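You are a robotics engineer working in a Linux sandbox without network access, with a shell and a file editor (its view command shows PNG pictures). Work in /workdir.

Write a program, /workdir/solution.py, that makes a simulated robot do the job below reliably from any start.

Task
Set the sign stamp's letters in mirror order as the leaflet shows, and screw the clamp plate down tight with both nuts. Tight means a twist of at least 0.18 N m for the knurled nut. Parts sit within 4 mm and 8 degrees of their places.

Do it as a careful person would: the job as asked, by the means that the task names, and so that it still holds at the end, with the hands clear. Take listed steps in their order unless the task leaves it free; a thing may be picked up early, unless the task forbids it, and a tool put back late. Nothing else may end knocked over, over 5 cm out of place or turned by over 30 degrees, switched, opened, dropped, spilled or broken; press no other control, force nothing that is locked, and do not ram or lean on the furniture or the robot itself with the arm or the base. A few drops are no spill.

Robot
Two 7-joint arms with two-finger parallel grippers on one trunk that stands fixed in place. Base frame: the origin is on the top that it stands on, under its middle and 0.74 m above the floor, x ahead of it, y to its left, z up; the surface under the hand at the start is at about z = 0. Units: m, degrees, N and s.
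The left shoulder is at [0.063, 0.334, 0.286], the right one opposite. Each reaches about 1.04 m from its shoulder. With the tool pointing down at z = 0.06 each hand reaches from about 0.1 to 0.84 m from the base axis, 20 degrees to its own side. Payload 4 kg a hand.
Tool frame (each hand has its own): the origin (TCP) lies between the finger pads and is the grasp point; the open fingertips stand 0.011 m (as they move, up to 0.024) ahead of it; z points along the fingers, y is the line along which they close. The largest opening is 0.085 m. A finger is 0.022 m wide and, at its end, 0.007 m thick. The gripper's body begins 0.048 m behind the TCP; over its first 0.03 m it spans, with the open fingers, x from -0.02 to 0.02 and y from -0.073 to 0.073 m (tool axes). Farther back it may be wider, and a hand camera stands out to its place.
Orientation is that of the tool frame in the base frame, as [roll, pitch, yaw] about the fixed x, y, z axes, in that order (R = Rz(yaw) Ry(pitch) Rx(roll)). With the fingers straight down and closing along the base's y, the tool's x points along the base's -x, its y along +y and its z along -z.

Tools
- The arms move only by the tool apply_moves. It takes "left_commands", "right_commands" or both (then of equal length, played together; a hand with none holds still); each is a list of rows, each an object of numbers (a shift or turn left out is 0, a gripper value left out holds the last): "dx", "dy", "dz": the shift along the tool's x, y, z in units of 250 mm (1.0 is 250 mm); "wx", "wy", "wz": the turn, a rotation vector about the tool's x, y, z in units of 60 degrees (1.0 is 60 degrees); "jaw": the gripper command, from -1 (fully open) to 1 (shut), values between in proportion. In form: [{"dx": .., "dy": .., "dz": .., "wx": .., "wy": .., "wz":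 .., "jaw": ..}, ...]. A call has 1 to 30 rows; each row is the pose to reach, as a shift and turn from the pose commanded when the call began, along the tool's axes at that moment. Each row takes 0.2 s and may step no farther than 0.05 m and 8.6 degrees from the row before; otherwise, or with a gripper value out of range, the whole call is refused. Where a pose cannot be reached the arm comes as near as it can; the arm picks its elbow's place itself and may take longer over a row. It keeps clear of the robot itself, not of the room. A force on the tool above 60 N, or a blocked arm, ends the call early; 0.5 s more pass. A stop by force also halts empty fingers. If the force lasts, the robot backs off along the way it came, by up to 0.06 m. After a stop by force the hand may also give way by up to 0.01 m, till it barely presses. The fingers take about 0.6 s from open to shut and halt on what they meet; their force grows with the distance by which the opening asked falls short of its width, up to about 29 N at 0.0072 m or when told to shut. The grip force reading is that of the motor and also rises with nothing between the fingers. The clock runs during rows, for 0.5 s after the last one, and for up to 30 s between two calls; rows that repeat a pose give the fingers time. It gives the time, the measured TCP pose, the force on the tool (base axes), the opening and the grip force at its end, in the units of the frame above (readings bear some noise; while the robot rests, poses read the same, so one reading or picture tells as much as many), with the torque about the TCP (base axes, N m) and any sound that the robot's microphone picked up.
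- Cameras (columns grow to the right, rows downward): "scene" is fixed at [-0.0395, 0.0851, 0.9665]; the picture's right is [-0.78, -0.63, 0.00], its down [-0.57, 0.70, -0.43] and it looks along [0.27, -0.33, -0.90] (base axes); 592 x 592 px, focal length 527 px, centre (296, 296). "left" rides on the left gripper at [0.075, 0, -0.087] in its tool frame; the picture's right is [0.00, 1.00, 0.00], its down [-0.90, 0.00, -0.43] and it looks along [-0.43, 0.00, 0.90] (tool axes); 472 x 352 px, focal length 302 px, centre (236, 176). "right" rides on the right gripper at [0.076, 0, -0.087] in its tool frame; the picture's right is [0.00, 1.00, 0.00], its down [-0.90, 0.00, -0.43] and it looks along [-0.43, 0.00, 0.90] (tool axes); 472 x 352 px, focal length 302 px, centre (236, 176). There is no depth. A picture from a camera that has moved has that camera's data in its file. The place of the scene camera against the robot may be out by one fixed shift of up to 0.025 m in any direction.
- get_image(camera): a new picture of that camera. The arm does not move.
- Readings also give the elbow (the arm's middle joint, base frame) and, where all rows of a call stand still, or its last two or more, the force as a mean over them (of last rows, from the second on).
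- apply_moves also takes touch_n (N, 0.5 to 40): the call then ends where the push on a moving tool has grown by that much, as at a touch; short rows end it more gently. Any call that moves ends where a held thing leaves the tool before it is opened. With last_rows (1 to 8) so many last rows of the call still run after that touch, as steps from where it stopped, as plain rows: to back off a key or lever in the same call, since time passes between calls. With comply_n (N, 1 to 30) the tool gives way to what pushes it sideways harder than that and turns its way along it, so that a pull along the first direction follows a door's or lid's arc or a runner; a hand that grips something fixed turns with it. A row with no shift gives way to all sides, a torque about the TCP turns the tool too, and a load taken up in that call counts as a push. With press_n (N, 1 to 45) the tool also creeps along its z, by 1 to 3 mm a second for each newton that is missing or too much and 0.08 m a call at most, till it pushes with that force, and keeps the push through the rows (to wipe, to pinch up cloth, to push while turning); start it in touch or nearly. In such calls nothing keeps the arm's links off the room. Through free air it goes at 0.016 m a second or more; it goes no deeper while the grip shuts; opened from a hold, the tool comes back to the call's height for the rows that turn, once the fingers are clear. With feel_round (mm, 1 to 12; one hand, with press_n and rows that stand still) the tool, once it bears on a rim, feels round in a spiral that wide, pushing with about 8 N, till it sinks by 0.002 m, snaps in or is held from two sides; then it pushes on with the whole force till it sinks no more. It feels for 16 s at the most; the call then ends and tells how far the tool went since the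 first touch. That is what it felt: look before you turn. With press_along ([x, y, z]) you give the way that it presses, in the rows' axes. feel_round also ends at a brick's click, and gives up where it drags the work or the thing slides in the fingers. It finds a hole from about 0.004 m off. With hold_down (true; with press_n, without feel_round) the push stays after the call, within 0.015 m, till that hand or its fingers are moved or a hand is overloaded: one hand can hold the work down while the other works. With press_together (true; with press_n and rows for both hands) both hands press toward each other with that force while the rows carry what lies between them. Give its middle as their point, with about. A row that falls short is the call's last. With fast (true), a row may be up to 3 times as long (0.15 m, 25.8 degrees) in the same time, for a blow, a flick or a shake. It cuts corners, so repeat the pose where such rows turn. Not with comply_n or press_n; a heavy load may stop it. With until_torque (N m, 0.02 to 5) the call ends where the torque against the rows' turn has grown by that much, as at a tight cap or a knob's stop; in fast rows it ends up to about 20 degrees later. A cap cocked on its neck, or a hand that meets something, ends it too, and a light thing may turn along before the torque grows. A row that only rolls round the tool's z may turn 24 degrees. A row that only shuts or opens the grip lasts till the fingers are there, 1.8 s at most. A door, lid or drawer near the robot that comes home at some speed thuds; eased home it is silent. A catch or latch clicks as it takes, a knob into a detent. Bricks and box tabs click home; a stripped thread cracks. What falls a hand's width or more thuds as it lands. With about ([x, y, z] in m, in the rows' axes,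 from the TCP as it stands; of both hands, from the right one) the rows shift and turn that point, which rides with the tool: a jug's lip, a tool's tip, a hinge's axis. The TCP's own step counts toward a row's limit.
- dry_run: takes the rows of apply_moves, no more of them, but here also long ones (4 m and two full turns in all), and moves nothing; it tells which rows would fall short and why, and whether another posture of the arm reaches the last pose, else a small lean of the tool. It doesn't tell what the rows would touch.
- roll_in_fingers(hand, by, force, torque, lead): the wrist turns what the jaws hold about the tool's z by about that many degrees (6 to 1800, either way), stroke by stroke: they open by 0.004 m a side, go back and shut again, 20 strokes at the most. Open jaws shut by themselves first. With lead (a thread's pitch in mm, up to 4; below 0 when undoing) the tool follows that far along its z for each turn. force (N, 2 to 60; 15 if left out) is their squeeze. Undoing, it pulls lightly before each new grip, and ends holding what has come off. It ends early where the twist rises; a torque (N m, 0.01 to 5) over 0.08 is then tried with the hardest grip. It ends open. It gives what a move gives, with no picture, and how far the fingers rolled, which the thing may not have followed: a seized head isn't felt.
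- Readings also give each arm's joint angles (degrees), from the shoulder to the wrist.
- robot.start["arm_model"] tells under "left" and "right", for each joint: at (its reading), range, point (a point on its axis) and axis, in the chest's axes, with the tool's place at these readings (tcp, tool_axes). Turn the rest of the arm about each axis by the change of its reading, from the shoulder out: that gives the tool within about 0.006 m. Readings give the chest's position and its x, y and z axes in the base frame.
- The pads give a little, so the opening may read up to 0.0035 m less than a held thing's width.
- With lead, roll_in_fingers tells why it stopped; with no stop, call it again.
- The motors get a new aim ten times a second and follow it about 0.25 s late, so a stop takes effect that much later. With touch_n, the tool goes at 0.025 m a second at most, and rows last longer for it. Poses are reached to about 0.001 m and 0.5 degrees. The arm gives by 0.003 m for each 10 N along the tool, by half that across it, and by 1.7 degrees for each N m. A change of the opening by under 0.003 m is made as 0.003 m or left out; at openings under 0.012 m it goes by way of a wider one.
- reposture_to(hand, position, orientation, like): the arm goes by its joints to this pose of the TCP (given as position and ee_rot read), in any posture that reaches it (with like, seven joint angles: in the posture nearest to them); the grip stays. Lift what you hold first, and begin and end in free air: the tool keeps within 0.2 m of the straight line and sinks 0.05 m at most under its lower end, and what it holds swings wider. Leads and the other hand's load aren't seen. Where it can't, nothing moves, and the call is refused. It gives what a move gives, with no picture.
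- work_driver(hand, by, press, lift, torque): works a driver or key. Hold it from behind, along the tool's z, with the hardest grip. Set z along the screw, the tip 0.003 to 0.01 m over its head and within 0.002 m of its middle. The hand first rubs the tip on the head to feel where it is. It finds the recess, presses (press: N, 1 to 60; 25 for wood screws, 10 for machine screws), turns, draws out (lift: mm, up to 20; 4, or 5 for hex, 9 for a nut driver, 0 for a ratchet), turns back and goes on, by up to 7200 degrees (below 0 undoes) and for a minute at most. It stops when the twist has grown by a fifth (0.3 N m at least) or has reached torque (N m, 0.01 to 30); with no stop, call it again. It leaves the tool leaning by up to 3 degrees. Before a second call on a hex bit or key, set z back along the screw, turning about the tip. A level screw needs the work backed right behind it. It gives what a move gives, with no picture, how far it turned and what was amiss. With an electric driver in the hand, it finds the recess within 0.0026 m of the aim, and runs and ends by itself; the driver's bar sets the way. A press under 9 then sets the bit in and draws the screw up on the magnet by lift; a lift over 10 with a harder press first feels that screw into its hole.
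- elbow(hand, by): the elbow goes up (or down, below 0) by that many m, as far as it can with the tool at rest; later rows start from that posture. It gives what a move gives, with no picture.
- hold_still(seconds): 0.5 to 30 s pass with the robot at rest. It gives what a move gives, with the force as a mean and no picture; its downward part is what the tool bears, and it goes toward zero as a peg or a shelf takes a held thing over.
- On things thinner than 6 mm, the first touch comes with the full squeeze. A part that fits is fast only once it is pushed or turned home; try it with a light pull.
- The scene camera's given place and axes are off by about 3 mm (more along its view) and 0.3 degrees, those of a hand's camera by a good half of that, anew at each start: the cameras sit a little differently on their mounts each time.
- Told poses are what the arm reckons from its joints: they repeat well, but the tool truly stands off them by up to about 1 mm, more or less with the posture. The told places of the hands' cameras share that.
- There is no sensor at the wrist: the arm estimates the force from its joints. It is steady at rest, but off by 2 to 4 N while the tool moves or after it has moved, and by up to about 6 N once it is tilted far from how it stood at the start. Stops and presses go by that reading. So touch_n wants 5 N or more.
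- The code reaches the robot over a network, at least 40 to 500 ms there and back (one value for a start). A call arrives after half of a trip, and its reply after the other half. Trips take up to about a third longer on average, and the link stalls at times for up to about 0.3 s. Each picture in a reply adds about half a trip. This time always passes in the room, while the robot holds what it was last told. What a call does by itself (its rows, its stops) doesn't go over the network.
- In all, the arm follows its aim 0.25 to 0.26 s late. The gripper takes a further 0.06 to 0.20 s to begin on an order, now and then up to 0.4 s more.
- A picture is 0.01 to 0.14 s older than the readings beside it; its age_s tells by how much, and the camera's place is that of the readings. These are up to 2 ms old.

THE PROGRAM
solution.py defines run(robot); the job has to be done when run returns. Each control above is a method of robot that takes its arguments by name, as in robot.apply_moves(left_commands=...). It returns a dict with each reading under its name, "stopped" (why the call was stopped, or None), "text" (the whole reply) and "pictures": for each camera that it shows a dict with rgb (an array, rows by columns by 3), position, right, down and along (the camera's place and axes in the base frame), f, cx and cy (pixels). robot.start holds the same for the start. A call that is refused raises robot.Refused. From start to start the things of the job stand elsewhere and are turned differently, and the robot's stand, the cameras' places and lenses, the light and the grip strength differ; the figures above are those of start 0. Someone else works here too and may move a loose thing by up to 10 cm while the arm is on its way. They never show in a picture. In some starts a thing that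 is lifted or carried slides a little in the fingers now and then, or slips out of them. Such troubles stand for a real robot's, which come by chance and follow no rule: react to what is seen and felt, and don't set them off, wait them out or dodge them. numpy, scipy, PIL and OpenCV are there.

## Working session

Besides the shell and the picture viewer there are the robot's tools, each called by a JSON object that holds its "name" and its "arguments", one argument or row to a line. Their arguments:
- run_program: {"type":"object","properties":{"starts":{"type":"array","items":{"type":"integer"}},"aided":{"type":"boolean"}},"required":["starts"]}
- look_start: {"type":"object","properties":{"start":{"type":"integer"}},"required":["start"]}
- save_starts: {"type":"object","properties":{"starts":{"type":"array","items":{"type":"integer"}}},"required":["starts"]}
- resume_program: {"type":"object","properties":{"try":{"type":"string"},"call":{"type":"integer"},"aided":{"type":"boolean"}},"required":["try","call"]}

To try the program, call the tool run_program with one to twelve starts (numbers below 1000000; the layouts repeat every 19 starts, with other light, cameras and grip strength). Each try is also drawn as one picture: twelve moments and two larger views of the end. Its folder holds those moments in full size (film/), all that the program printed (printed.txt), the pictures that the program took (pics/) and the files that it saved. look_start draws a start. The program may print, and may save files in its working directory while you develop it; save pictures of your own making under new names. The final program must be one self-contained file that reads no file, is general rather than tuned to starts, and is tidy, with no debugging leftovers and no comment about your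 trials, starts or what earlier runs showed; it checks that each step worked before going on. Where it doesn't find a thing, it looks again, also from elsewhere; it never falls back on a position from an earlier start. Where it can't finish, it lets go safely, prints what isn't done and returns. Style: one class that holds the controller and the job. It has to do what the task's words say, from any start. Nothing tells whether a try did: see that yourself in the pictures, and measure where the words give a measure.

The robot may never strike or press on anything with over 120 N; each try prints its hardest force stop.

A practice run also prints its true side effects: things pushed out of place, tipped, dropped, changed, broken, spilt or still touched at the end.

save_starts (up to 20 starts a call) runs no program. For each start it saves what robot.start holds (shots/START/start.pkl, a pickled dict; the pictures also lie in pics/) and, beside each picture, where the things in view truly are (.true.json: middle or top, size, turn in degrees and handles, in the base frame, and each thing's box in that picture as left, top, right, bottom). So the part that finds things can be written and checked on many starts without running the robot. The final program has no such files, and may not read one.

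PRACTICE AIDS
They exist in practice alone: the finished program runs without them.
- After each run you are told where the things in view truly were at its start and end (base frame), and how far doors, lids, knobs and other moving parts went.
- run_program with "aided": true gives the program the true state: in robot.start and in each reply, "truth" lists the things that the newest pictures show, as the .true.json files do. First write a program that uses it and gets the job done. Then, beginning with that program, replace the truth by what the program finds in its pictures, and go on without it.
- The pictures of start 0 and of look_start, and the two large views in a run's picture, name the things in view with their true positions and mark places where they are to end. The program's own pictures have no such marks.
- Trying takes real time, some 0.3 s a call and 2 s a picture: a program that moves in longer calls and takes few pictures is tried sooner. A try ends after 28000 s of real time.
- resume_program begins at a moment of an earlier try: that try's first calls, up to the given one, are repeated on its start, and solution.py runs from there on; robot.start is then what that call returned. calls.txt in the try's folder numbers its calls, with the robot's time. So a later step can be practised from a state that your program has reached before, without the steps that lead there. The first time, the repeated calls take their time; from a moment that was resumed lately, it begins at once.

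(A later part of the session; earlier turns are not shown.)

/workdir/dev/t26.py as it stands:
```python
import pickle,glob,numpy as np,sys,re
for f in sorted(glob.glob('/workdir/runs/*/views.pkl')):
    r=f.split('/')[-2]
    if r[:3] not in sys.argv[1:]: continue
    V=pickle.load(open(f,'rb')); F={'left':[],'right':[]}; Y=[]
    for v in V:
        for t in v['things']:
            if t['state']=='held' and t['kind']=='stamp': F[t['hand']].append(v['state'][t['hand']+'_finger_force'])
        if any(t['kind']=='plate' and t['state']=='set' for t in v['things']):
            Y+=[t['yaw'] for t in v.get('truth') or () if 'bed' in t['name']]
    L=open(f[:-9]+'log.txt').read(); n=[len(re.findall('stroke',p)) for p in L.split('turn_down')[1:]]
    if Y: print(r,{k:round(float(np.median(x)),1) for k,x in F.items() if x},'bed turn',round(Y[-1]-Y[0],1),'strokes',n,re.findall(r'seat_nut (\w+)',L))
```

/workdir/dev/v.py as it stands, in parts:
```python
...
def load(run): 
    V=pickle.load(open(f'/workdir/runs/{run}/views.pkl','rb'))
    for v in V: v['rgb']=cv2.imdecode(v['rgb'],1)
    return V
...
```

```bash
cd /workdir; cat src/35_find.py
```

```text
    # ---------------------------------------------------------------- finding things

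    @staticmethod
    def grid(middle, count, step):
        """A level square of points about a middle, with x along the columns and y along the rows."""
        offsets = (np.arange(count) - (count - 1) / 2) * step
        return np.stack(np.broadcast_arrays(offsets[None], offsets[:, None], 0.0), axis=-1) + middle

    def blobs(self, view, mask, height, least, most):
        """The patches of a mask, clear of known things, whose area at that height lies in a range: each one's middle and pixels."""
        _, labels, stats, middles = cv2.connectedComponentsWithStats(mask.astype(np.uint8))
        eye, hidden = self.eye(view), self.solids(self.known(state=("held", "set", "fixed")))
        for k in np.flatnonzero(stats[1:, 4] > 12) + 1:
            point = self.on_level(view, middles[k] + 0.5, height)
            depth = (point - eye[:3, 3]) @ eye[:3, 2]
            area = stats[k, 4] * depth ** 3 / (view.focal ** 2 * (eye[2, 3] - height))
            if least < area < most and depth < 0.6 and self.in_sight(view, self.grid(point, 2, 0.013), hidden).all():
                yield point, labels == k

    def share(self, view, mask, points, hidden=()):
        """The share of the points in sight that a mask covers; zero if most are out of sight."""
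        seen = self.in_sight(view, points, hidden)
        return self.sample(mask, self.project(view, points[seen])[None]).mean() if seen.mean() > 0.4 else 0.0

    def table_round(self, view, pose, radius):
        return self.share(view, view.table, carry(pose, np.c_[circle(radius, 40), np.full(40, radius - 0.018)]))

    def glyph_bank(self):
        """Each glyph at each turn: its name and turn, where its stamp stands from its middle of area, and a small picture."""
        if self.bank is None:
            names, offsets, pictures = [], [], []
            for glyph, yaw in itertools.product(GLYPHS, range(0, 360, 5)):
                rings = [ring @ turn("z", yaw)[:2, :2].T for ring in self.glyph_rings(glyph)]
                fine = cv2.fillPoly(np.zeros((256, 256), np.uint8), [np.int32(ring / PATCH_STEP * 8 + 128) for ring in rings], 255)
                middle = np.argwhere(fine).mean(axis=0)[::-1]
                fine = cv2.getRectSubPix(fine, (256, 256), tuple(middle.tolist()))
                picture = cv2.GaussianBlur(cv2.resize(fine, (32, 32), interpolation=cv2.INTER_AREA).astype(float), (0, 0), 0.8)
                names.append((glyph, yaw))
                offsets.append((127.5 - middle) * PATCH_STEP / 8)
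                pictures.append(unit(picture.ravel() - picture.mean()))
            self.bank = names, np.array(offsets), np.array(pictures)
        return self.bank

    def likeness(self, view, glyph, pose):
        """How well the red in a picture agrees with a raised glyph on a stamp at this pose, from -1 to 1."""
        pixels = self.project(view, carry(pose, [[0, 0, STAMP_TOP]]))[0]
        half = int(0.0135 / self.pixel_size(view, pose[:3, 3] + STAMP_TOP * pose[:3, 2])) + 1
        corner = np.round(pixels) - half

        def drawn(rings, height):
            rings = [self.project(view, carry(pose, np.c_[ring, np.full(len(ring), height)])) for ring in rings]
            return cv2.fillPoly(np.zeros((8 * half, 8 * half), np.uint8), [np.int32((ring - corner) * 64 - 8) for ring in rings], 1, shift=4)

        fine = np.max([drawn(self.glyph_rings(glyph), height) for height in np.linspace(STAMP_BODY, STAMP_TOP, 4)], axis=0)
        face = drawn([oblong(STAMP_WIDTH + 0.001, STAMP_DEPTH + 0.001)], STAMP_TOP - 0.001)[2::4, 2::4] > 0
        wanted = cv2.GaussianBlur(cv2.resize(fine.astype(float), (2 * half, 2 * half), interpolation=cv2.INTER_AREA), (0, 0), 0.7)[face]
        seen = self.sample(view.redness, self.grid(np.r_[corner + half, 0], 2 * half, 1)[..., :2])[face]
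        return float(unit(wanted - wanted.mean()) @ unit(seen - seen.mean()))

    def stamps_in(self, view):
        """The stamps that stand on the table in a picture."""
        names, offsets, pictures = self.glyph_bank()
        for point, pixels in self.blobs(view, view.redness > 0.13, STAMP_TOP - 0.001, 3e-5, 3.6e-4):
            redness = view.redness * cv2.dilate(pixels.astype(np.uint8), np.ones((5, 5)))
            for _ in range(2):
                points = self.grid(point, 32, PATCH_STEP)
                patch = self.sample(redness, self.project(view, points))
                point = np.average(points.reshape(-1, 3), axis=0, weights=patch.ravel() + 1e-9)
            scores = pictures @ unit(patch.ravel() - patch.mean())
            rounds = scores.reshape(len(GLYPHS), -1)
            peaks = np.flatnonzero((rounds == ndimage.maximum_filter1d(rounds, 9, mode="wrap")) & (rounds > max(0.72, scores.max() - 0.07)))
            peaks = [k for k in peaks[np.argsort(-scores[peaks])] if names[k][0] not in SAME_UPSIDE_DOWN or names[k][1] < 180]
            readings = []
            for k in peaks[:5]:
                stamp = self.sighting(view, "stamp", flat(*point[:2] + offsets[k], names[k][1]), level(0.001, 4), (2.5, 1.5), names[k][0])
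                readings.append((self.likeness(view, stamp.glyph, stamp.pose), stamp))
            like, stamp = max(readings, key=lambda reading: reading[0] + 0.2 * reading[1].support, default=(0, None))
            if like > 0.8 and stamp.support > 0.65 and self.table_round(view, stamp.pose, 0.034) > 0.25:
                yield stamp

    def nuts_in(self, view):
        """The nuts that lie on the table in a picture."""
        brass = ndimage.binary_fill_holes(cv2.morphologyEx(np.uint8(view.brass | view.glare), cv2.MORPH_CLOSE, np.ones((3, 3))))
        for point, pixels in self.blobs(view, brass, 0.7 * NUT_THICK, 2.5e-4, 1.1e-3):
            reach = 0.003 / self.pixel_size(view, point)
            nut = self.sighting(view, "nut", shift(*point[:2]), level(0.003, 0), (reach, reach / 2 + 1, 1.5))
            if nut.support > 0.6 and self.table_round(view, nut.pose, 0.024) > 0.4 and (view.redness[pixels] > 0.35).mean() < 0.1:
                yield nut

    def sighting(self, view, kind, guess, spread, reaches, glyph=None, others=()):
        """A thing as a picture shows it near a guessed pose."""
        thing = SimpleNamespace(kind=kind, glyph=glyph, state="loose", blur=self.pixel_size(view, guess[:3, 3]), seen_in=view.number)
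        thing.pose, thing.support, thing.evidence = self.fit([view], thing, guess, spread, reaches, others)
        return thing

    def cover(self, view, boxes, window=None):
        """The pixels that boxes cover, in a picture or in a window (left, top, size) on it."""
        corner, size = (window[:2], (window[2],) * 2) if window else ((0, 0), view.size[::-1])
        mask = np.zeros(size, np.uint8)
        for corners in corners_of(boxes):
            pixels = np.clip(self.project(view, corners) - corner - 0.5, -2000, 2000)
            cv2.fillConvexPoly(mask, cv2.convexHull(np.int32(pixels * 8)), 1, shift=3)
        return mask

    @staticmethod
    def middle(kind, pose):
        return pose[:3, 3] + MIDDLE[kind] * pose[:3, 2]

    @staticmethod
    def settled(kind, pose, floor=0.0):
        """The pose shifted up or down till the part rests on a floor."""
        boxes = OPAQUE[kind] + [GLYPH_BOX] if kind == "stamp" else SOLIDS[kind]
        return shift(z=floor - corners_of([(pose @ part, half) for part, half in boxes])[..., 2].min()) @ pose

    def floors(self, view, pixel):
        """The heights of the tops that a thing seen at this pixel may rest on."""
        heights, least = {0.0}, 0.0
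        for pose, half in self.solids(self.known("plate") + self.known(state=("set", "fixed"))):
            top = round(pose[2, 3] + half[2] - 0.001, 3)
            outside = max(abs(carry(inv(pose), [self.on_level(view, pixel, top + 0.01)])[0, :2]) - half[:2])
            if top < 0.06 and half[0] > 0.005 and outside < 0.008:
                heights.add(top)
                least = max(least, top * (outside < -0.012))
        return [height for height in heights if height >= least]

    def votes_for(self, view, kind, known):
        """Maps that speak for and against a kind of part and its glyph; they are silent on the fingers and on known things."""
        red = view.redness > 0.13
        own = view.wood | red if kind == "stamp" else ndimage.binary_closing(view.brass, np.ones((5, 5)))
        unsure = ~own & (view.paper if kind == "stamp" else view.glare)
        known = [thing for thing in known if thing.kind not in ("bed", "plate", "leaflet")]
        free = cv2.dilate(self.cover(view, view.fingers + self.solids(known)), np.ones((3, 3))) == 0
        return np.float32([2.0 * own - 1 + unsure, 3.0 * red - 0.7]) * free

    def best_shift(self, view, votes, kind, pose, reach):
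        """Shifts a part's shape over the votes by up to reach pixels; gives the best sum, the shape's area and the shift."""
        middle = self.middle(kind, pose)
        half = int(0.036 / self.pixel_size(view, middle))
        left, top = np.int32(self.project(view, middle)) - half
        window = (left, top, 2 * half)
        shapes = [self.cover(view, [(pose @ part, size) for part, size in OPAQUE[kind]], window)]
        if kind == "stamp":
            facing = pose[:3, 2] @ (self.eye(view)[:3, 3] - middle) > STAMP_BODY - MIDDLE[kind]
            shapes.append(self.cover(view, [(pose @ GLYPH_BOX[0], GLYPH_BOX[1])], window) & (1 if facing else 1 - shapes[0]))
        pixels = self.grid(np.array([left + half, top + half, 0]), 2 * (half + reach), 1)[..., :2]
        sums = sum(cv2.matchTemplate(self.sample(layer, pixels), np.float32(shape), cv2.TM_CCORR) for layer, shape in zip(votes, shapes))
        _, best, _, place = cv2.minMaxLoc(sums)
        return best, max(shapes[0].sum(), 1), np.subtract(place, reach)

    def rough_poses(self, view, votes, kind, pixel):
        """The dozen ways of lying that suit a patch of a picture best."""
        guesses = []
        for floor, (lie, period) in itertools.product(self.floors(view, pixel), LIES[kind]):
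            lying = self.settled(kind, lie, floor)
            height = self.middle(kind, lying)[2]
            for yaw in range(0, period, 12):
                pose = turn("z", yaw) @ lying
                point = self.on_level(view, pixel, height)
                pose = shift(*point - self.middle(kind, pose)) @ pose
                score, _, step = self.best_shift(view, votes, kind, pose, int(0.012 / self.pixel_size(view, point)))
                guesses.append((score, shift(*self.on_level(view, pixel + step, height) - point) @ pose))
        return [pose for _, pose in sorted(guesses, key=lambda guess: -guess[0])[:12]]

    def read_stray(self, kind, guess, sights, free):
        """A part fitted to sights (a view, its votes and the patch's area); it rests level unless it is free to lean."""
        thing, views = SimpleNamespace(kind=kind, glyph=None, state="stray", blur=SHARP, sights=sights), [sight[0] for sight in sights]
        middle, thing.seen_in = self.middle(kind, guess), views[0].number
        size = self.pixel_size(views[0], middle)
        spread = [0.002, 0.002, 0.003, 12, 12, 6] if free else level(0.002, 6)
        thing.pose, thing.support, thing.evidence = self.fit(views, thing, guess, spread, (0.003 / size + 1, 0.002 / size + 1, 2, 1.5), about=shift(*middle))
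        sums = [(*self.best_shift(view, votes, kind, thing.pose, 1)[:2], area) for view, votes, area in sights]
        thing.filled = np.mean([score / max(covered, area) for score, covered, area in sums])
        thing.merit = thing.support + 1.5 * thing.filled - 0.06 * free - 0.15 * (thing.pose[2, 2] < -0.8)
        return thing

    def crossing(self, first, point, second, other):
        """The point on one camera's ray through a point that is nearest to another's ray; the point itself if the rays hardly differ."""
        eyes = self.eye(first)[:3, 3], self.eye(second)[:3, 3]
        rays = np.array([unit(point - eyes[0]), -unit(other - eyes[1])])
        return eyes[0] + rays[0] * np.linalg.lstsq(rays.T, eyes[1] - eyes[0], rcond=None)[0][0] if rays[0] @ rays[1] > -0.975 else point

    def strays_in(self, view, kind, known, earlier):
        """Stamps or nuts that lie anyhow, as after a fall. One that was seen earlier is fitted to those pictures too."""
        votes, backdrop = self.votes_for(view, kind, known), self.solids([self.leaflet] if self.leaflet else [])
        _, _, stats, middles = cv2.connectedComponentsWithStats(np.uint8(ndimage.binary_opening(votes[0] > 0.5, np.ones((3, 3)))))
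        for (left, top, width, height, area), pixel in zip(stats[1:], middles[1:] + 0.5):
            point = self.on_level(view, pixel, 0.02)
            size, whole = self.pixel_size(view, point), min(left, top, *np.subtract(view.size, (left + width, top + height))) > 1
            if not (whole and 1.5e-4 < area * size ** 2 < 4e-3 and size < 0.0014 and self.in_sight(view, point[None], backdrop)[0]):
                continue
            sight, guesses = (view, votes, area), self.rough_poses(view, votes, kind, pixel)
            thing = max((self.read_stray(kind, pose, [sight], free) for pose in guesses for free in (False, True)), key=lambda thing: thing.merit)
            for old in earlier:
                there = self.middle(kind, old.pose)
                if old.kind == kind and norm(self.project(view, there) - pixel) * size < 0.022:
                    starts = [thing.pose, *guesses, shift(*self.middle(kind, thing.pose) - there) @ old.pose]
                    starts = [shift(*self.crossing(view, self.middle(kind, pose), old.sights[0][0], there) - self.middle(kind, pose)) @ pose for pose in starts]
                    both = max((self.read_stray(kind, pose, [sight, *old.sights[:2]], True) for pose in (*starts, old.pose)), key=lambda thing: thing.merit)
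                    thing = both if both.support > max(0.62, thing.support - 0.25) else thing
            if thing.support > 0.7 - 0.08 * (len(thing.sights) > 1) and thing.filled > 0.35:
                yield thing

    def best_place(self, view, kind, rise=0.0):
        """Where a large part's pattern suits a picture best, and how well, from 0 to 1; rise is the height of its underside."""
        height, colours, oblongs = PATTERNS[kind]
        points = self.grid((0.3, 0, height + rise), 330, 0.004)
        votes = sum(weight * getattr(view, colour) for colour, weight in colours.items()) - 1.0 * view.table
        votes = self.sample(votes, self.project(view, points))
        best = (0.0, np.eye(4))
        for yaw in range(-180, 180 if kind == "leaflet" else 0, 4):
            x, y, _ = np.moveaxis(abs(self.grid((0, 0, 0), 121, 0.004) @ turn("z", yaw)[:3, :3] - np.array(oblongs)[:, None, None, 3:] * [0, 1, 0]), -1, 0)
            kernel = sum(weight * (x[k] < length / 2) * (y[k] < width / 2) for k, (weight, length, width, _) in enumerate(oblongs))
            inside, around = (cv2.filter2D(votes, -1, np.float32(part / part.sum()), borderType=cv2.BORDER_CONSTANT) for part in (kernel > 0, kernel < 0))
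            scores = np.sqrt(inside.clip(min=0) * (-around).clip(min=0))
            if kind == "leaflet":
                scores *= points @ turn("z", yaw)[:3, 1] > 0.25  # it faces the robot
            if scores.max() > best[0]:
                best = (float(scores.max()), flat(*points[np.unravel_index(scores.argmax(), scores.shape)][:2], yaw, rise))
        return best

    def slab_in(self, view, kind):
        """The bed or the plate, if a picture shows enough of it. A plate that may have fallen is sought at any height and lean."""
        usual, fallen, slabs = PLATE_ON_REST * (kind == "plate"), kind == "plate" and self.wary, []
        for rise in (usual, 0, 0.03, 0.049) if fallen else (usual,):
            score, pose = self.best_place(view, kind, rise)
            reach = 0.006 / self.pixel_size(view, pose[:3, 3])
            reaches = (reach, reach * 0.6, 3, 2, 2)
            if score > 0.3 and rise <= usual:
                slabs.append(self.sighting(view, kind, pose, level(0.005, 3), reaches))
            for roll, pitch in itertools.product((0, -14, 14, -28, 28), (0, -8, 8)) if score > 0.25 and fallen and rise else ():
                slabs.append(self.sighting(view, kind, pose @ turn("x", roll) @ turn("y", pitch), [0.005, 0.005, 0.01, 6, 4, 3], reaches))
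                slabs[-1].support -= 0.06
        ends = [(x, y, 0.01) for x in (-0.06, 0.06, -0.115, 0.115) for y in (-0.02, 0.02)]
        slabs = [slab for slab in slabs if slab.support > 0.55 and self.in_sight(view, carry(slab.pose, ends)).sum() >= 6]
        return max(slabs, key=lambda slab: slab.support, default=None)
```

```bash
cd /workdir; grep -v STEP runs/032_start1/log.txt | awk '($1>=458 && $1<=650)' | cut -c1-170; python dev/t26.py 032
```

```text
458  782.0 seat_nut right the left nut
460  784.1  DROP nut:None:held P(0.2539 0.2394 0.0694 y37.4 l0.1)
462  786.5  FLY FAIL right P(0.2977 0.2529 0.0966 y127.8 l0.0)
462  786.5  forget nut:None:held
462  786.5 FAILED seat_nut
462  786.5 look_round
465  790.8  elbow right dt 1 -12.8 -> -12.8 moved 0.0002236 
466  790.8  observe right view78 nn
466  790.8 inspect
469  793.9  elbow right dt 1 -12.6 -> -12.6 moved 0.0005099 
470  793.9  bed view79 True [-0.4, -0.2, 0.0] sup [0.7272 410]
473  800.5  elbow right dt 1 15.8 -> 15.8 moved 0.0002236 
474  800.5  bed view80 True [0.4, 0.0, -0.0] sup [0.8463 424]
474  800.5  sits plate None 2 0 0.9337 337 1 [0.2, -0.4, 0.1, 0.4, -0.1, -0.0]
477  804.6 observe right view81 nn
477  804.6 take way(right nut:None:loose P(0.2197 0.2360 0.0265 y30.0 l0.0))
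479  809.1  play right 11 {'touch_n': 8.0} err [0.2, -0.1, 0.4, -0.1, -0.1, -0.0] F [0.3, -0.8, -1.5] w 0.0391  
482  813.3 seat_nut right the left nut
485  817.0  grip view82 True [0.0, 0.1, 0.1, 0.6, -1.5, 0.0] sup [0.8657 67]
485  817.0  bed view82 True [-0.1, 0.3, 0.1] sup [0.7367 177]
487  821.6  play right 5 {'touch_n': 6.0} err [0.3, -0.7, -0.2, -0.2, 0.1, -0.2] F [-0.7, -2.2, -1.8] w 0.0252  
487  821.6  nut at [0.0, 0.0007, 0.0042]
488  825.5  play right 16 {'press_n': 5.0} err [2.2, -0.4, 4.7, 0.2, 0.3, 0.3] F [3.0, -1.5, 5.4] w 0.024  
492  829.6 bed view83 True [1.2, -0.4, -0.1] sup [0.7889 271]
492  829.6 sits nut None 1 1 0.8235 51 1 [-1.3, 0.8, -0.1, -0.2, -0.2, 0.0]
492  829.6 turn_down nut:None:set
495  835.4  bed view84 True [2.4, -0.3, -0.1] sup [0.8316 199]
497  840.4  play right 8 {'touch_n': 8.0} err [-0.3, 0.1, 0.3, -0.0, 0.1, 0.3] F [0.2, -1.7, -0.7] w 0.0413  
502  847.9  stroke 0 -56.25 25.9 25.9 [0.1, -0.5, -0.2] 16.96
506  854.6  stroke 1 -67.5 25.9 25.9 [0.1, 0.1, 0.3] 16.96
510  862.8  stroke 2 -78.75 25.7 25.7 [-0.5, 0.5, 0.1] 16.96
514  869.5  stroke 3 -45 24 24 [-0.5, -0.2, -0.2] 16.96
518  876.7  stroke 4 -67.5 24 24 [-0.4, -0.1, -0.4] 16.96
522  883.3  stroke 5 -45 24 24 [-0.8, 0.1, -0.4] 16.96
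526  890.4  stroke 6 -67.5 24 24 [0.0, 0.0, 0.0] 16.96
530  896.8  stroke 7 -45 24 24 [-0.6, -0.2, 0.1] 16.96
534  905.3  stroke 8 -67.5 24 24 [0.6, -0.4, -0.2] 16.96
538  911.8  stroke 9 -45 24 24 [0.6, -0.4, 0.0] 16.96
542  918.8  stroke 10 -67.5 24 24 [0.3, -0.4, -0.4] 16.96
546  926.7  stroke 11 -45 24 24 [0.0, -0.2, -0.5] 16.96
550  934.3  stroke 12 -67.5 24 24 [-0.5, -0.1, 0.1] 16.96
554  940.8  stroke 13 -45 24 24 [-1.0, -0.4, -0.7] 16.96
558  947.8  stroke 14 -67.5 24 24 [-0.2, 0.0, -0.3] 16.96
562  954.3  stroke 15 -45 24 24 [0.1, -0.3, -0.4] 16.96
566  961.5  stroke 16 -67.5 24 24 [-0.2, 0.0, -0.2] 16.96
570  968.1  stroke 17 -45 24 24 [-0.4, 0.0, 0.5] 16.96
574  975.5  stroke 18 -67.5 24 24 [-0.1, 0.5, -0.3] 16.96
578  982.3  stroke 19 -45 24 24 [-0.2, 0.2, -0.2] 16.96
582  989.8  stroke 20 -67.5 24 24 [-0.4, 0.4, -0.2] 16.96
586  996.2  stroke 21 -45 24 24 [-0.6, 0.4, -0.3] 16.96
590 1003.5  stroke 22 -67.5 24 24 [-0.8, 0.7, 0.1] 16.96
594 1010.0  stroke 23 -45 24 24 [-0.6, -0.1, -0.2] 16.96
598 1017.3  stroke 24 -67.5 24 24 [-0.3, -0.6, -0.1] 16.96
602 1024.0  stroke 25 -45 24 24 [0.1, 0.0, 0.0] 16.96
606 1031.0  stroke 26 -67.5 24 24 [0.2, -0.5, -0.4] 16.96
610 1039.7  stroke 27 -45 24 24 [0.3, 0.3, 0.4] 16.96
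611 1041.5 inspect
614 1046.3  elbow right dt 2.5 60.9 -> 15.6 moved 0.0005745 
615 1046.3  bed view85 True [1.0, 0.3, 0.5] sup [0.8484 326]
618 1052.9  elbow right dt 1 -12.4 -> -12.4 moved 0.0002236 
619 1052.9  bed view86 True [-0.9, 0.1, -0.1] sup [0.8714 425]
619 1052.9  sits plate None 2 0 0.9237 363 1 [-0.4, -0.3, 0.1, 0.8, -0.2, 0.1]
619 1052.9  sits nut None 2 1 0.9588 97 1 [-0.2, 1.0, 1.1, -0.5, -0.1, -0.0]
619 1052.9 turn_down nut:None:set
622 1056.1  bed view87 True [3.0, -0.3, 0.0] sup [0.7772 237]
624 1061.2  play right 8 {'touch_n': 8.0} err [-0.0, -0.5, 0.2, 0.2, -0.2, 0.2] F [-0.4, -0.1, 0.7] w 0.0408  
629 1068.4  stroke 0 -56.25 24 24 [0.0, -0.4, 0.5] 16.84
633 1075.8  stroke 1 -78.75 24 24 [-0.1, -0.1, -0.5] 16.84
637 1082.5  stroke 2 -56.25 24 24 [0.0, -0.1, -0.4] 16.84
641 1089.8  stroke 3 -78.75 24 24 [-0.7, 0.3, 0.0] 16.84
645 1096.3  stroke 4 -56.25 24 24 [-0.6, 0.2, -0.1] 16.84
649 1103.3  stroke 5 -78.75 24 24 [-0.1, 0.1, 0.2] 16.84
032_start1 {'left': 31.9, 'right': 32.0} bed turn 1.0 strokes [28, 28, 28, 28, 28, 4] ['right', 'right']
032_start12 {'left': 36.8, 'right': 36.5} bed turn -6.0 strokes [21] ['left', 'left']
032_start2 {'left': 20.9, 'right': 20.9} bed turn 0.0 strokes [22, 22, 4] ['left', 'left', 'left']
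032_start5 {'left': 26.8, 'right': 27.0} bed turn 1.0 strokes [22, 21, 3] ['left', 'left', 'right']
032_start6 {'left': 35.8, 'right': 36.1} bed turn 0.0 strokes [22, 21, 5] ['right', 'right', 'right']
032_start7 {'left': 26.6, 'right': 26.9} bed turn 0.0 strokes [22, 21, 3, 6] ['left', 'left', 'left']
```

```bash
cd /workdir; python - <<'E'
import pickle
for r in (1,2,5,6,7,12):
    V=pickle.load(open(f'runs/032_start{r}/views.pkl','rb')); last=None
    print('==',r)
    for v in V:
        N=[(t['centre'],t['tilt'],t['yaw']) for t in v['truth'] or () if 'nut' in t['name']]
        key=[(n[0],n[1]) for n in N]
        if key!=last and v['number']>55: print(v['number'],round(v['state']['t']),N)
        last=key
E
grep -E "nut at|press_n|sits nut" runs/032_start*/log.txt | cut -c1-150 | head -60
```

```text
== 1
74 759 [([0.279, 0.313, 0.005], 0, -111.0), ([0.202, 0.219, 0.005], 0, -36.0)]
78 791 [([0.279, 0.313, 0.005], 0, -111.0), ([0.255, 0.239, 0.075], 0, 0.0)]
82 817 [([0.279, 0.313, 0.005], 0, -111.0), ([0.299, 0.252, 0.074], 180, -66.0)]
83 830 [([0.279, 0.313, 0.005], 0, -111.0), ([0.299, 0.254, 0.03], 180, 165.0)]
85 1046 [([0.279, 0.313, 0.005], 0, -111.0), ([0.298, 0.25, 0.03], 180, -112.0)]
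88 1265 [([0.279, 0.313, 0.005], 0, -111.0), ([0.297, 0.248, 0.03], 180, -34.0)]
91 1486 [([0.279, 0.313, 0.005], 0, -111.0), ([0.296, 0.245, 0.03], 180, 56.0)]
94 1704 [([0.279, 0.313, 0.005], 0, -111.0), ([0.295, 0.243, 0.03], 180, 146.0)]
97 1924 [([0.279, 0.313, 0.005], 0, -111.0), ([0.295, 0.24, 0.03], 180, -124.0)]
== 2
93 807 [([0.342, 0.326, 0.005], 0, 61.0), ([0.2, -0.31, 0.005], 0, -98.0)]
95 822 [([0.297, 0.145, 0.075], 0, -157.0), ([0.2, -0.31, 0.005], 0, -98.0)]
96 834 [([0.298, 0.147, 0.035], 0, 84.0), ([0.2, -0.31, 0.005], 0, -98.0)]
98 991 [([0.297, 0.145, 0.03], 0, 177.0), ([0.2, -0.31, 0.005], 0, -98.0)]
99 1002 [([0.297, 0.145, 0.03], 0, 177.0), ([0.298, -0.055, 0.074], 0, -7.0)]
100 1015 [([0.297, 0.145, 0.03], 0, 177.0), ([0.3, -0.055, 0.035], 0, -132.0)]
102 1186 [([0.297, 0.145, 0.03], 0, 177.0), ([0.299, -0.055, 0.03], 0, -34.0)]
== 5
102 902 [([0.445, 0.246, 0.005], 0, 41.0), ([0.123, 0.218, 0.005], 0, 44.0)]
106 920 [([0.382, 0.226, 0.075], 0, 83.0), ([0.123, 0.218, 0.005], 0, 44.0)]
107 932 [([0.381, 0.226, 0.035], 0, -38.0), ([0.123, 0.218, 0.005], 0, 44.0)]
109 1090 [([0.382, 0.226, 0.03], 0, 54.0), ([0.123, 0.218, 0.005], 0, 44.0)]
110 1100 [([0.382, 0.226, 0.03], 0, 54.0), ([0.204, 0.206, 0.065], 0, 42.0)]
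111 1107 [([0.382, 0.226, 0.03], 0, 54.0), ([0.205, 0.205, 0.005], 0, 42.0)]
113 1128 [([0.382, 0.226, 0.03], 0, 54.0), ([0.243, 0.084, 0.075], 0, 49.0)]
114 1140 [([0.382, 0.226, 0.03], 0, 54.0), ([0.241, 0.084, 0.035], 0, -60.0)]
116 1306 [([0.382, 0.226, 0.03], 0, 54.0), ([0.242, 0.084, 0.03], 0, 30.0)]
117 1336 [([0.382, 0.227, 0.03], 0, 50.0), ([0.242, 0.084, 0.03], 0, 30.0)]
== 6
80 699 [([0.089, 0.152, 0.005], 0, -170.0), ([0.367, -0.172, 0.005], 0, -140.0)]
84 721 [([0.089, 0.152, 0.005], 0, -170.0), ([0.292, 0.111, 0.076], 0, -79.0)]
85 734 [([0.089, 0.152, 0.005], 0, -170.0), ([0.292, 0.111, 0.035], 0, 160.0)]
87 904 [([0.089, 0.152, 0.005], 0, -170.0), ([0.292, 0.107, 0.03], 0, -112.0)]
88 916 [([0.288, -0.092, 0.075], 1, -96.0), ([0.292, 0.107, 0.03], 0, -112.0)]
89 928 [([0.288, -0.093, 0.035], 0, 144.0), ([0.292, 0.107, 0.03], 0, -112.0)]
91 1083 [([0.288, -0.093, 0.03], 0, -132.0), ([0.292, 0.107, 0.03], 0, -112.0)]
== 7
61 602 [([0.274, 0.126, 0.005], 0, -47.0)]
63 628 [([0.274, 0.126, 0.005], 0, -47.0), ([0.089, -0.13, 0.005], 0, 66.0)]
64 632 [([0.274, 0.126, 0.005], 0, -47.0)]
65 639 [([0.274, 0.126, 0.005], 0, -47.0), ([0.089, -0.13, 0.005], 0, 66.0)]
66 643 [([0.274, 0.126, 0.005], 0, -47.0)]
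68 755 [([0.274, 0.126, 0.005], 0, -47.0), ([0.089, -0.13, 0.005], 0, 66.0)]
69 825 [([0.274, 0.126, 0.005], 0, -47.0)]
71 842 [([0.266, 0.023, 0.074], 0, 47.0)]
72 857 [([0.266, 0.025, 0.035], 0, -73.0)]
74 1049 [([0.267, 0.024, 0.03], 0, 21.0), ([0.089, -0.13, 0.005], 0, 66.0)]
75 1074 [([0.267, 0.024, 0.03], 0, 21.0), ([0.095, -0.183, 0.005], 0, 64.0)]
77 1108 [([0.267, 0.024, 0.03], 0, 21.0), ([0.166, -0.19, 0.005], 0, 69.0)]
81 1136 [([0.267, 0.024, 0.03], 0, 21.0), ([0.313, -0.172, 0.074], 0, 126.0)]
82 1152 [([0.267, 0.024, 0.03], 0, 20.0), ([0.313, -0.171, 0.035], 0, 4.0)]
84 1348 [([0.267, 0.025, 0.03], 0, 20.0), ([0.313, -0.17, 0.03], 0, 92.0)]
85 1387 [([0.268, 0.025, 0.03], 0, 16.0), ([0.313, -0.17, 0.03], 0, 92.0)]
== 12
108 862 [([0.463, 0.359, 0.005], 0, 130.0), ([0.282, 0.296, 0.074], 0, 29.0)]
109 890 [([0.463, 0.359, 0.005], 0, 130.0), ([0.283, 0.3, 0.035], 0, -92.0)]
111 1080 [([0.463, 0.359, 0.005], 0, 130.0), ([0.286, 0.297, 0.03], 0, -11.0)]
112 1099 [([0.405, 0.202, 0.019], 0, -179.0), ([0.286, 0.297, 0.03], 0, -11.0)]
runs/032_start1/log.txt:487  821.6  nut at [0.0, 0.0007, 0.0042]
runs/032_start1/log.txt:488  825.5  play right 16 {'press_n': 5.0} err [2.2, -0.4, 4.7, 0.2, 0.3, 0.3] F [3.0, -1.5, 5.4] w 0.024  
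runs/032_start1/log.txt:492  829.6 sits nut None 1 1 0.8235 51 1 [-1.3, 0.8, -0.1, -0.2, -0.2, 0.0]
runs/032_start1/log.txt:619 1052.9  sits nut None 2 1 0.9588 97 1 [-0.2, 1.0, 1.1, -0.5, -0.1, -0.0]
runs/032_start1/log.txt:745 1269.6  sits nut None 2 1 0.9149 94 1 [-0.3, 0.6, 0.3, -0.6, 0.0, -0.0]
runs/032_start1/log.txt:871 1490.3  sits nut None 2 1 0.8763 97 1 [-0.6, 0.3, 0.6, -0.2, 0.2, -0.0]
runs/032_start1/log.txt:998 1710.5  sits nut None 2 1 0.8969 97 1 [-0.6, 0.4, 0.7, -0.2, -0.4, 0.0]
runs/032_start1/log.txt:1125 1929.8  sits nut None 2 1 0.9223 103 1 [-0.9, 1.1, 1.5, -0.5, -0.4, 0.0]
runs/032_start12/log.txt:561  882.0   play left 2 {'press_n': 8.0, 'feel_round': 3} err [1.2, 0.2, 7.3, -0.2, -0.9, 0.2] F [0.2, -3.7, 7.5] w 0.0239 l
runs/032_start12/log.txt:561  882.0  nut at [0.0008, -0.001, 0.0048]
runs/032_start12/log.txt:562  885.9  play left 16 {'press_n': 5.0} err [-2.3, -2.2, 0.2, 0.6, -0.4, -0.1] F [2.8, 2.0, 5.4] w 0.0239  
runs/032_start12/log.txt:566  890.0 sits nut None 1 1 0.851 63 1 [0.5, -0.4, 5.0, 0.1, 0.4, -0.0]
runs/032_start12/log.txt:693 1115.0  sits nut None 2 1 0.875 72 1 [-0.3, -0.1, -0.2, 0.1, -0.3, -0.0]
runs/032_start2/log.txt:379  526.9   play right 2 {'press_n': 8.0, 'feel_round': 2} err [-1.2, 0.1, 7.2, 0.3, 0.2, 0.3] F [-0.7, -2.6, 1.9] w 0.022 st
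runs/032_start2/log.txt:418  599.5   play left 2 {'press_n': 8.0, 'feel_round': 2} err [0.7, 0.0, 8.1, 0.1, -0.1, -0.6] F [-4.1, -1.4, 7.9] w 0.022  {
runs/032_start2/log.txt:437  640.5   play left 2 {'press_n': 8.0, 'feel_round': 2} err [2.0, 0.2, 7.9, 0.1, -0.4, -0.5] F [-0.5, -3.3, 6.4] w 0.022  {
runs/032_start2/log.txt:540  826.6  nut at [-0.0003, -0.0004, 0.0064]
runs/032_start2/log.txt:541  830.4  play left 16 {'press_n': 5.0} err [0.6, -0.5, 0.3, -0.0, -0.0, 0.3] F [0.8, -0.7, 4.9] w 0.026  
runs/032_start2/log.txt:545  834.4 sits nut None 1 1 0.8769 65 1 [-2.8, 0.5, 0.1, -0.1, -0.2, -0.0]
runs/032_start2/log.txt:653 1007.6  nut at [0.0003, -0.0, 0.0057]
runs/032_start2/log.txt:654 1011.4  play left 16 {'press_n': 5.0} err [-0.0, -0.5, 0.8, 0.5, -0.2, 0.1] F [0.9, 1.5, 5.2] w 0.0252  
runs/032_start2/log.txt:658 1015.3 sits nut None 1 1 0.8095 63 1 [-1.1, 0.9, 0.1, -0.1, 0.1, 0.0]
runs/032_start2/log.txt:783 1228.0  sits nut None 2 2 0.82 100 1 [-0.3, 0.0, -0.3, -0.1, -0.1, -0.0]
runs/032_start2/log.txt:783 1228.0  sits nut None 2 2 0.9485 136 1 [0.1, 0.5, 0.6, -0.2, -0.4, -0.0]
runs/032_start5/log.txt:366  481.5   play left 2 {'press_n': 8.0, 'feel_round': 2} err [-2.1, -0.2, 7.1, -0.1, -0.2, 0.9] F [-1.9, 3.6, 7.8] w 0.022  
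runs/032_start5/log.txt:448  605.3   play left 2 {'press_n': 8.0, 'feel_round': 2} err [0.3, -0.4, 7.3, 0.0, -0.4, 0.4] F [-3.8, -1.0, 6.7] w 0.022  {
runs/032_start5/log.txt:541  753.2   play left 2 {'press_n': 8.0, 'feel_round': 2} err [-1.2, 0.5, 7.2, 0.1, -0.0, 1.3] F [-2.3, 0.6, 8.8] w 0.022  {'
runs/032_start5/log.txt:650  924.0  nut at [-0.0004, -0.0003, 0.0059]
runs/032_start5/log.txt:651  927.8  play left 16 {'press_n': 5.0} err [1.2, 1.3, 0.4, -0.2, 0.3, 0.0] F [-5.7, -1.5, 3.6] w 0.0258  
runs/032_start5/log.txt:655  931.5 sits nut None 1 1 0.8095 63 1 [-0.2, -0.5, 5.0, 0.6, -0.2, 0.0]
runs/032_start5/log.txt:785 1132.9  nut at [0.0, 0.0001, 0.0052]
runs/032_start5/log.txt:786 1136.6  play right 16 {'press_n': 5.0} err [0.9, 0.9, 0.6, -0.2, 0.1, 0.1] F [-1.3, -3.7, 5.1] w 0.0239  
runs/032_start5/log.txt:790 1140.4 sits nut None 1 1 0.8065 62 1 [0.2, -0.5, 5.1, 0.0, -0.2, 0.0]
runs/032_start5/log.txt:913 1339.4  sits nut None 2 1 0.9286 70 1 [-0.1, 0.4, 1.0, -0.4, -0.4, -0.0]
runs/032_start5/log.txt:913 1339.4  sits nut None 2 2 0.9621 132 1 [0.2, -0.1, 0.3, 0.1, -0.6, -0.0]
runs/032_start6/log.txt: 91  155.2   play left 2 {'press_n': 8.0, 'feel_round': 2} err [-1.0, 0.5, 7.0, -0.1, -0.3, 0.4] F [-3.9, -2.0, 6.8] w 0.0221 
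runs/032_start6/log.txt:478  725.5  nut at [-0.0006, 0.0001, 0.0049]
runs/032_start6/log.txt:479  729.4  play right 16 {'press_n': 5.0} err [-0.2, -0.6, -0.4, 0.3, -0.1, -0.3] F [0.2, -1.4, 5.1] w 0.024  
runs/032_start6/log.txt:483  733.6 sits nut None 1 1 0.5956 63 1 [-0.1, -0.3, 5.0, 0.1, 0.1, -0.0]
runs/032_start6/log.txt:591  920.3  nut at [-0.0, 0.0002, 0.005]
runs/032_start6/log.txt:592  924.1  play right 16 {'press_n': 5.0} err [-0.1, 0.2, 0.5, -0.1, -0.1, 0.2] F [0.2, -2.2, 4.9] w 0.024  
runs/032_start6/log.txt:596  928.4 sits nut None 1 1 0.7231 65 1 [0.6, -0.1, 5.0, -0.5, 0.2, -0.0]
runs/032_start6/log.txt:721 1134.0  sits nut None 2 2 0.9062 96 1 [0.1, -0.4, -0.8, 0.1, 0.3, -0.0]
runs/032_start6/log.txt:721 1134.0  sits nut None 2 1 0.8602 93 1 [-0.3, -0.4, -0.6, 0.2, -0.4, -0.0]
runs/032_start7/log.txt:421  848.1  nut at [0.0002, 0.0002, 0.006]
runs/032_start7/log.txt:422  852.3  play left 16 {'press_n': 5.0} err [0.5, 1.9, 0.5, 0.1, 0.1, -0.1] F [-4.7, 4.6, 3.8] w 0.0259  
runs/032_start7/log.txt:426  857.2 sits nut None 1 1 0.8361 61 1 [-2.3, 1.6, 0.2, -0.2, 0.0, 0.0]
runs/032_start7/log.txt:561 1119.3  sits nut None 2 2 0.9213 127 1 [-0.5, 0.3, 1.2, -0.1, -0.5, 0.0]
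runs/032_start7/log.txt:574 1142.2  nut at [0.0001, -0.0003, 0.0067]
runs/032_start7/log.txt:575 1146.5  play left 16 {'press_n': 5.0} err [1.4, 2.2, 0.5, -0.1, 0.3, -0.2] F [-0.9, 5.5, 3.8] w 0.0256  
runs/032_start7/log.txt:579 1151.5 sits nut None 1 1 0.8438 64 1 [0.9, 1.1, 5.0, -0.7, -0.5, -0.0]
runs/032_start7/log.txt:698 1395.1  sits nut None 2 2 0.9545 132 1 [0.1, -0.2, 1.5, 0.1, -0.4, -0.0]
runs/032_start7/log.txt:698 1395.1  sits nut None 2 1 0.7568 74 1 [-1.0, -0.5, 2.3, 0.4, 0.0, -0.0]
runs/032_start7/log.txt:736 1468.7  sits nut None 2 2 0.9618 131 1 [-0.0, 0.0, 0.8, -0.1, -0.2, 0.0]
runs/032_start7/log.txt:736 1468.7  sits nut None 2 1 0.8095 63 1 [-0.3, 0.7, -0.4, -0.1, -0.3, -0.0]
```

```bash
cd /workdir; ls -d runs/*/ | wc -l; for f in runs/0{1[0-9],2[0-5],28}_start*/log.txt; do n=$(grep -c "take way" $f); d=$(grep -E "forget .*held|left the tool|SOUND" $f | cut -c1-90 | tr -s ' ' | head -3 | tr '\n' '|'); echo "$(dirname $f | cut -d/ -f2) takes=$n $d"; done | cut -c1-220
```

```text
68
012_start1 takes=0 
013_start20 takes=0 
014_start12 takes=0 
014_start17 takes=0 
014_start2 takes=0 
014_start5 takes=0 
014_start8 takes=0 
014_start9 takes=0 
015_start0 takes=17  807.3 play right 5 {} err [-1.0, -0.1, 37.7, 0.1, -0.1, 0.1] F [-0.7, 2.1, 0.9] w 0 sto|
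015_start2 takes=16 
019_start0 takes=0 
020_start0 takes=0 
021_start3 takes=2  93 138.4 play right 4 {} err [-0.2, -0.2, 0.3, 0.0, 0.0, -0.2] F [-1.0, 1.9, -1.4] w 0|
021_start4 takes=5 
021_start5 takes=20 
021_start6 takes=15 
022_start10 takes=15 
022_start4 takes=16 
022_start7 takes=14 129 218.4 SOUND heard: thud|
023_start1 takes=11  83 130.1 forget stamp:N:held|248 387.9 play left 4 {} err [-0.5, -0.1, 2.9, 0.3, 0.2, 0.0] F [-3.1, -1.8, -0.8] w 0 s|248 387.9 forget stamp:I:held|
023_start3 takes=19 483 743.7 play left 16 {} err [139.5, -346.6, 0.1, 0.1, -0.0, 55.5] F [-0.4, -3.7, -0.4]|483 743.7 forget nut:None:held|497 758.8 play left 16 {} err [142.9, -271.2, -0.7, 0.2, -0.3, 77.4] F [-2.2, -2
023_start4 takes=42 
023_start8 takes=17 
024_start4 takes=1 
025_start1 takes=17 
025_start10 takes=16 
025_start11 takes=17  80 109.1 forget stamp:N:held|382 585.9 play left 3 {} err [-0.1, -0.2, -0.2, -0.2, 0.0, -0.5] F [1.7, 1.0, 2.2] w 0.0|382 585.9 forget plate:None:held|
025_start13 takes=18 
025_start14 takes=18 500 783.1 play right 4 {} err [-0.6, 0.6, 0.1, -0.1, 0.1, 0.0] F [0.9, 0.2, -2.5] w 0 st|500 783.1 forget nut:None:held|
025_start15 takes=35 437 703.8 play right 7 {'press_n': 5.0} err [-0.9, -3.9, -12.8, 1.1, 0.3, -40.0] F [-2.5|437 703.8 forget nut:None:held|595 913.9 play right 7 {} err [-11.3, 3.1, -7.9, 0.9, -0.6, -7.6] F [-2.7, 0.3,
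025_start4 takes=16 
025_start9 takes=20 
028_start15 takes=15 
028_start16 takes=9 
028_start17 takes=16 
028_start18 takes=17 
028_start38 takes=17 
028_start40 takes=16 
028_start41 takes=19 107 158.8 forget stamp:I:held|
028_start43 takes=21 155 248.5 play left 28 {} err [139.4, -49.3, 3.0, 0.2, -0.2, -178.5] F [0.4, -1.6, 1.0] |155 248.5 forget stamp:R:held|401 664.0 play left 6 {} err [-0.5, -0.4, 22.0, -0.2, 0.1, -0.1] F [1.0, -0.8, 2
028_start44 takes=15 
028_start45 takes=15 
028_start46 takes=18 
028_start50 takes=17 
```

```bash
cd /workdir; grep -v STEP runs/032_start12/log.txt | awk '($1>=673)' | cut -c1-170 | head -30; python dev/v.py 032_start12 "[112,113,114,115,116,117]" 3 1
```

```text
673 1089.1 seat_nut left the right nut
675 1091.2  DROP nut:None:held P(0.4023 0.2034 0.0706 y37.7 l0.0)
677 1093.5  FLY FAIL left P(0.2933 0.0992 0.0967 y15.3 l0.0)
677 1093.5  forget nut:None:held
677 1093.5 FAILED seat_nut
677 1093.5 look_round
680 1098.9  elbow left dt 1.3 -41.4 -> -32.9 moved 0.0001 
681 1098.9  observe left view112 
684 1103.1  observe left view113 
687 1107.4  observe left view114 
687 1107.4 inspect
690 1109.6  bed view115 True [2.2, -6.9, -5.2] sup [0.9874 374]
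693 1115.0  bed view116 True [-1.3, -0.2, 0.0] sup [0.843 413]
693 1115.0  sits plate None 2 1 0.9659 300 1 [0.0, 0.0, -0.5, 0.0, 0.4, -0.1]
693 1115.0  sits nut None 2 1 0.875 72 1 [-0.3, -0.1, -0.2, 0.1, -0.3, -0.0]
693 1115.0 survey  0
696 1119.2  observe left view117 
699 1122.0  observe left view118 
702 1124.6  observe left view119 
705 1127.6  observe left view120 
708 1130.6  observe left view121 
708 1130.6  park left
713 1138.2  observe right view122 
716 1140.8  observe right view123 
719 1143.4  observe right view124 
719 1143.4 survey  1
722 1147.0  observe right view125 
725 1150.2  observe right view126 
728 1155.5  observe right view127 
728 1155.5  park right
```

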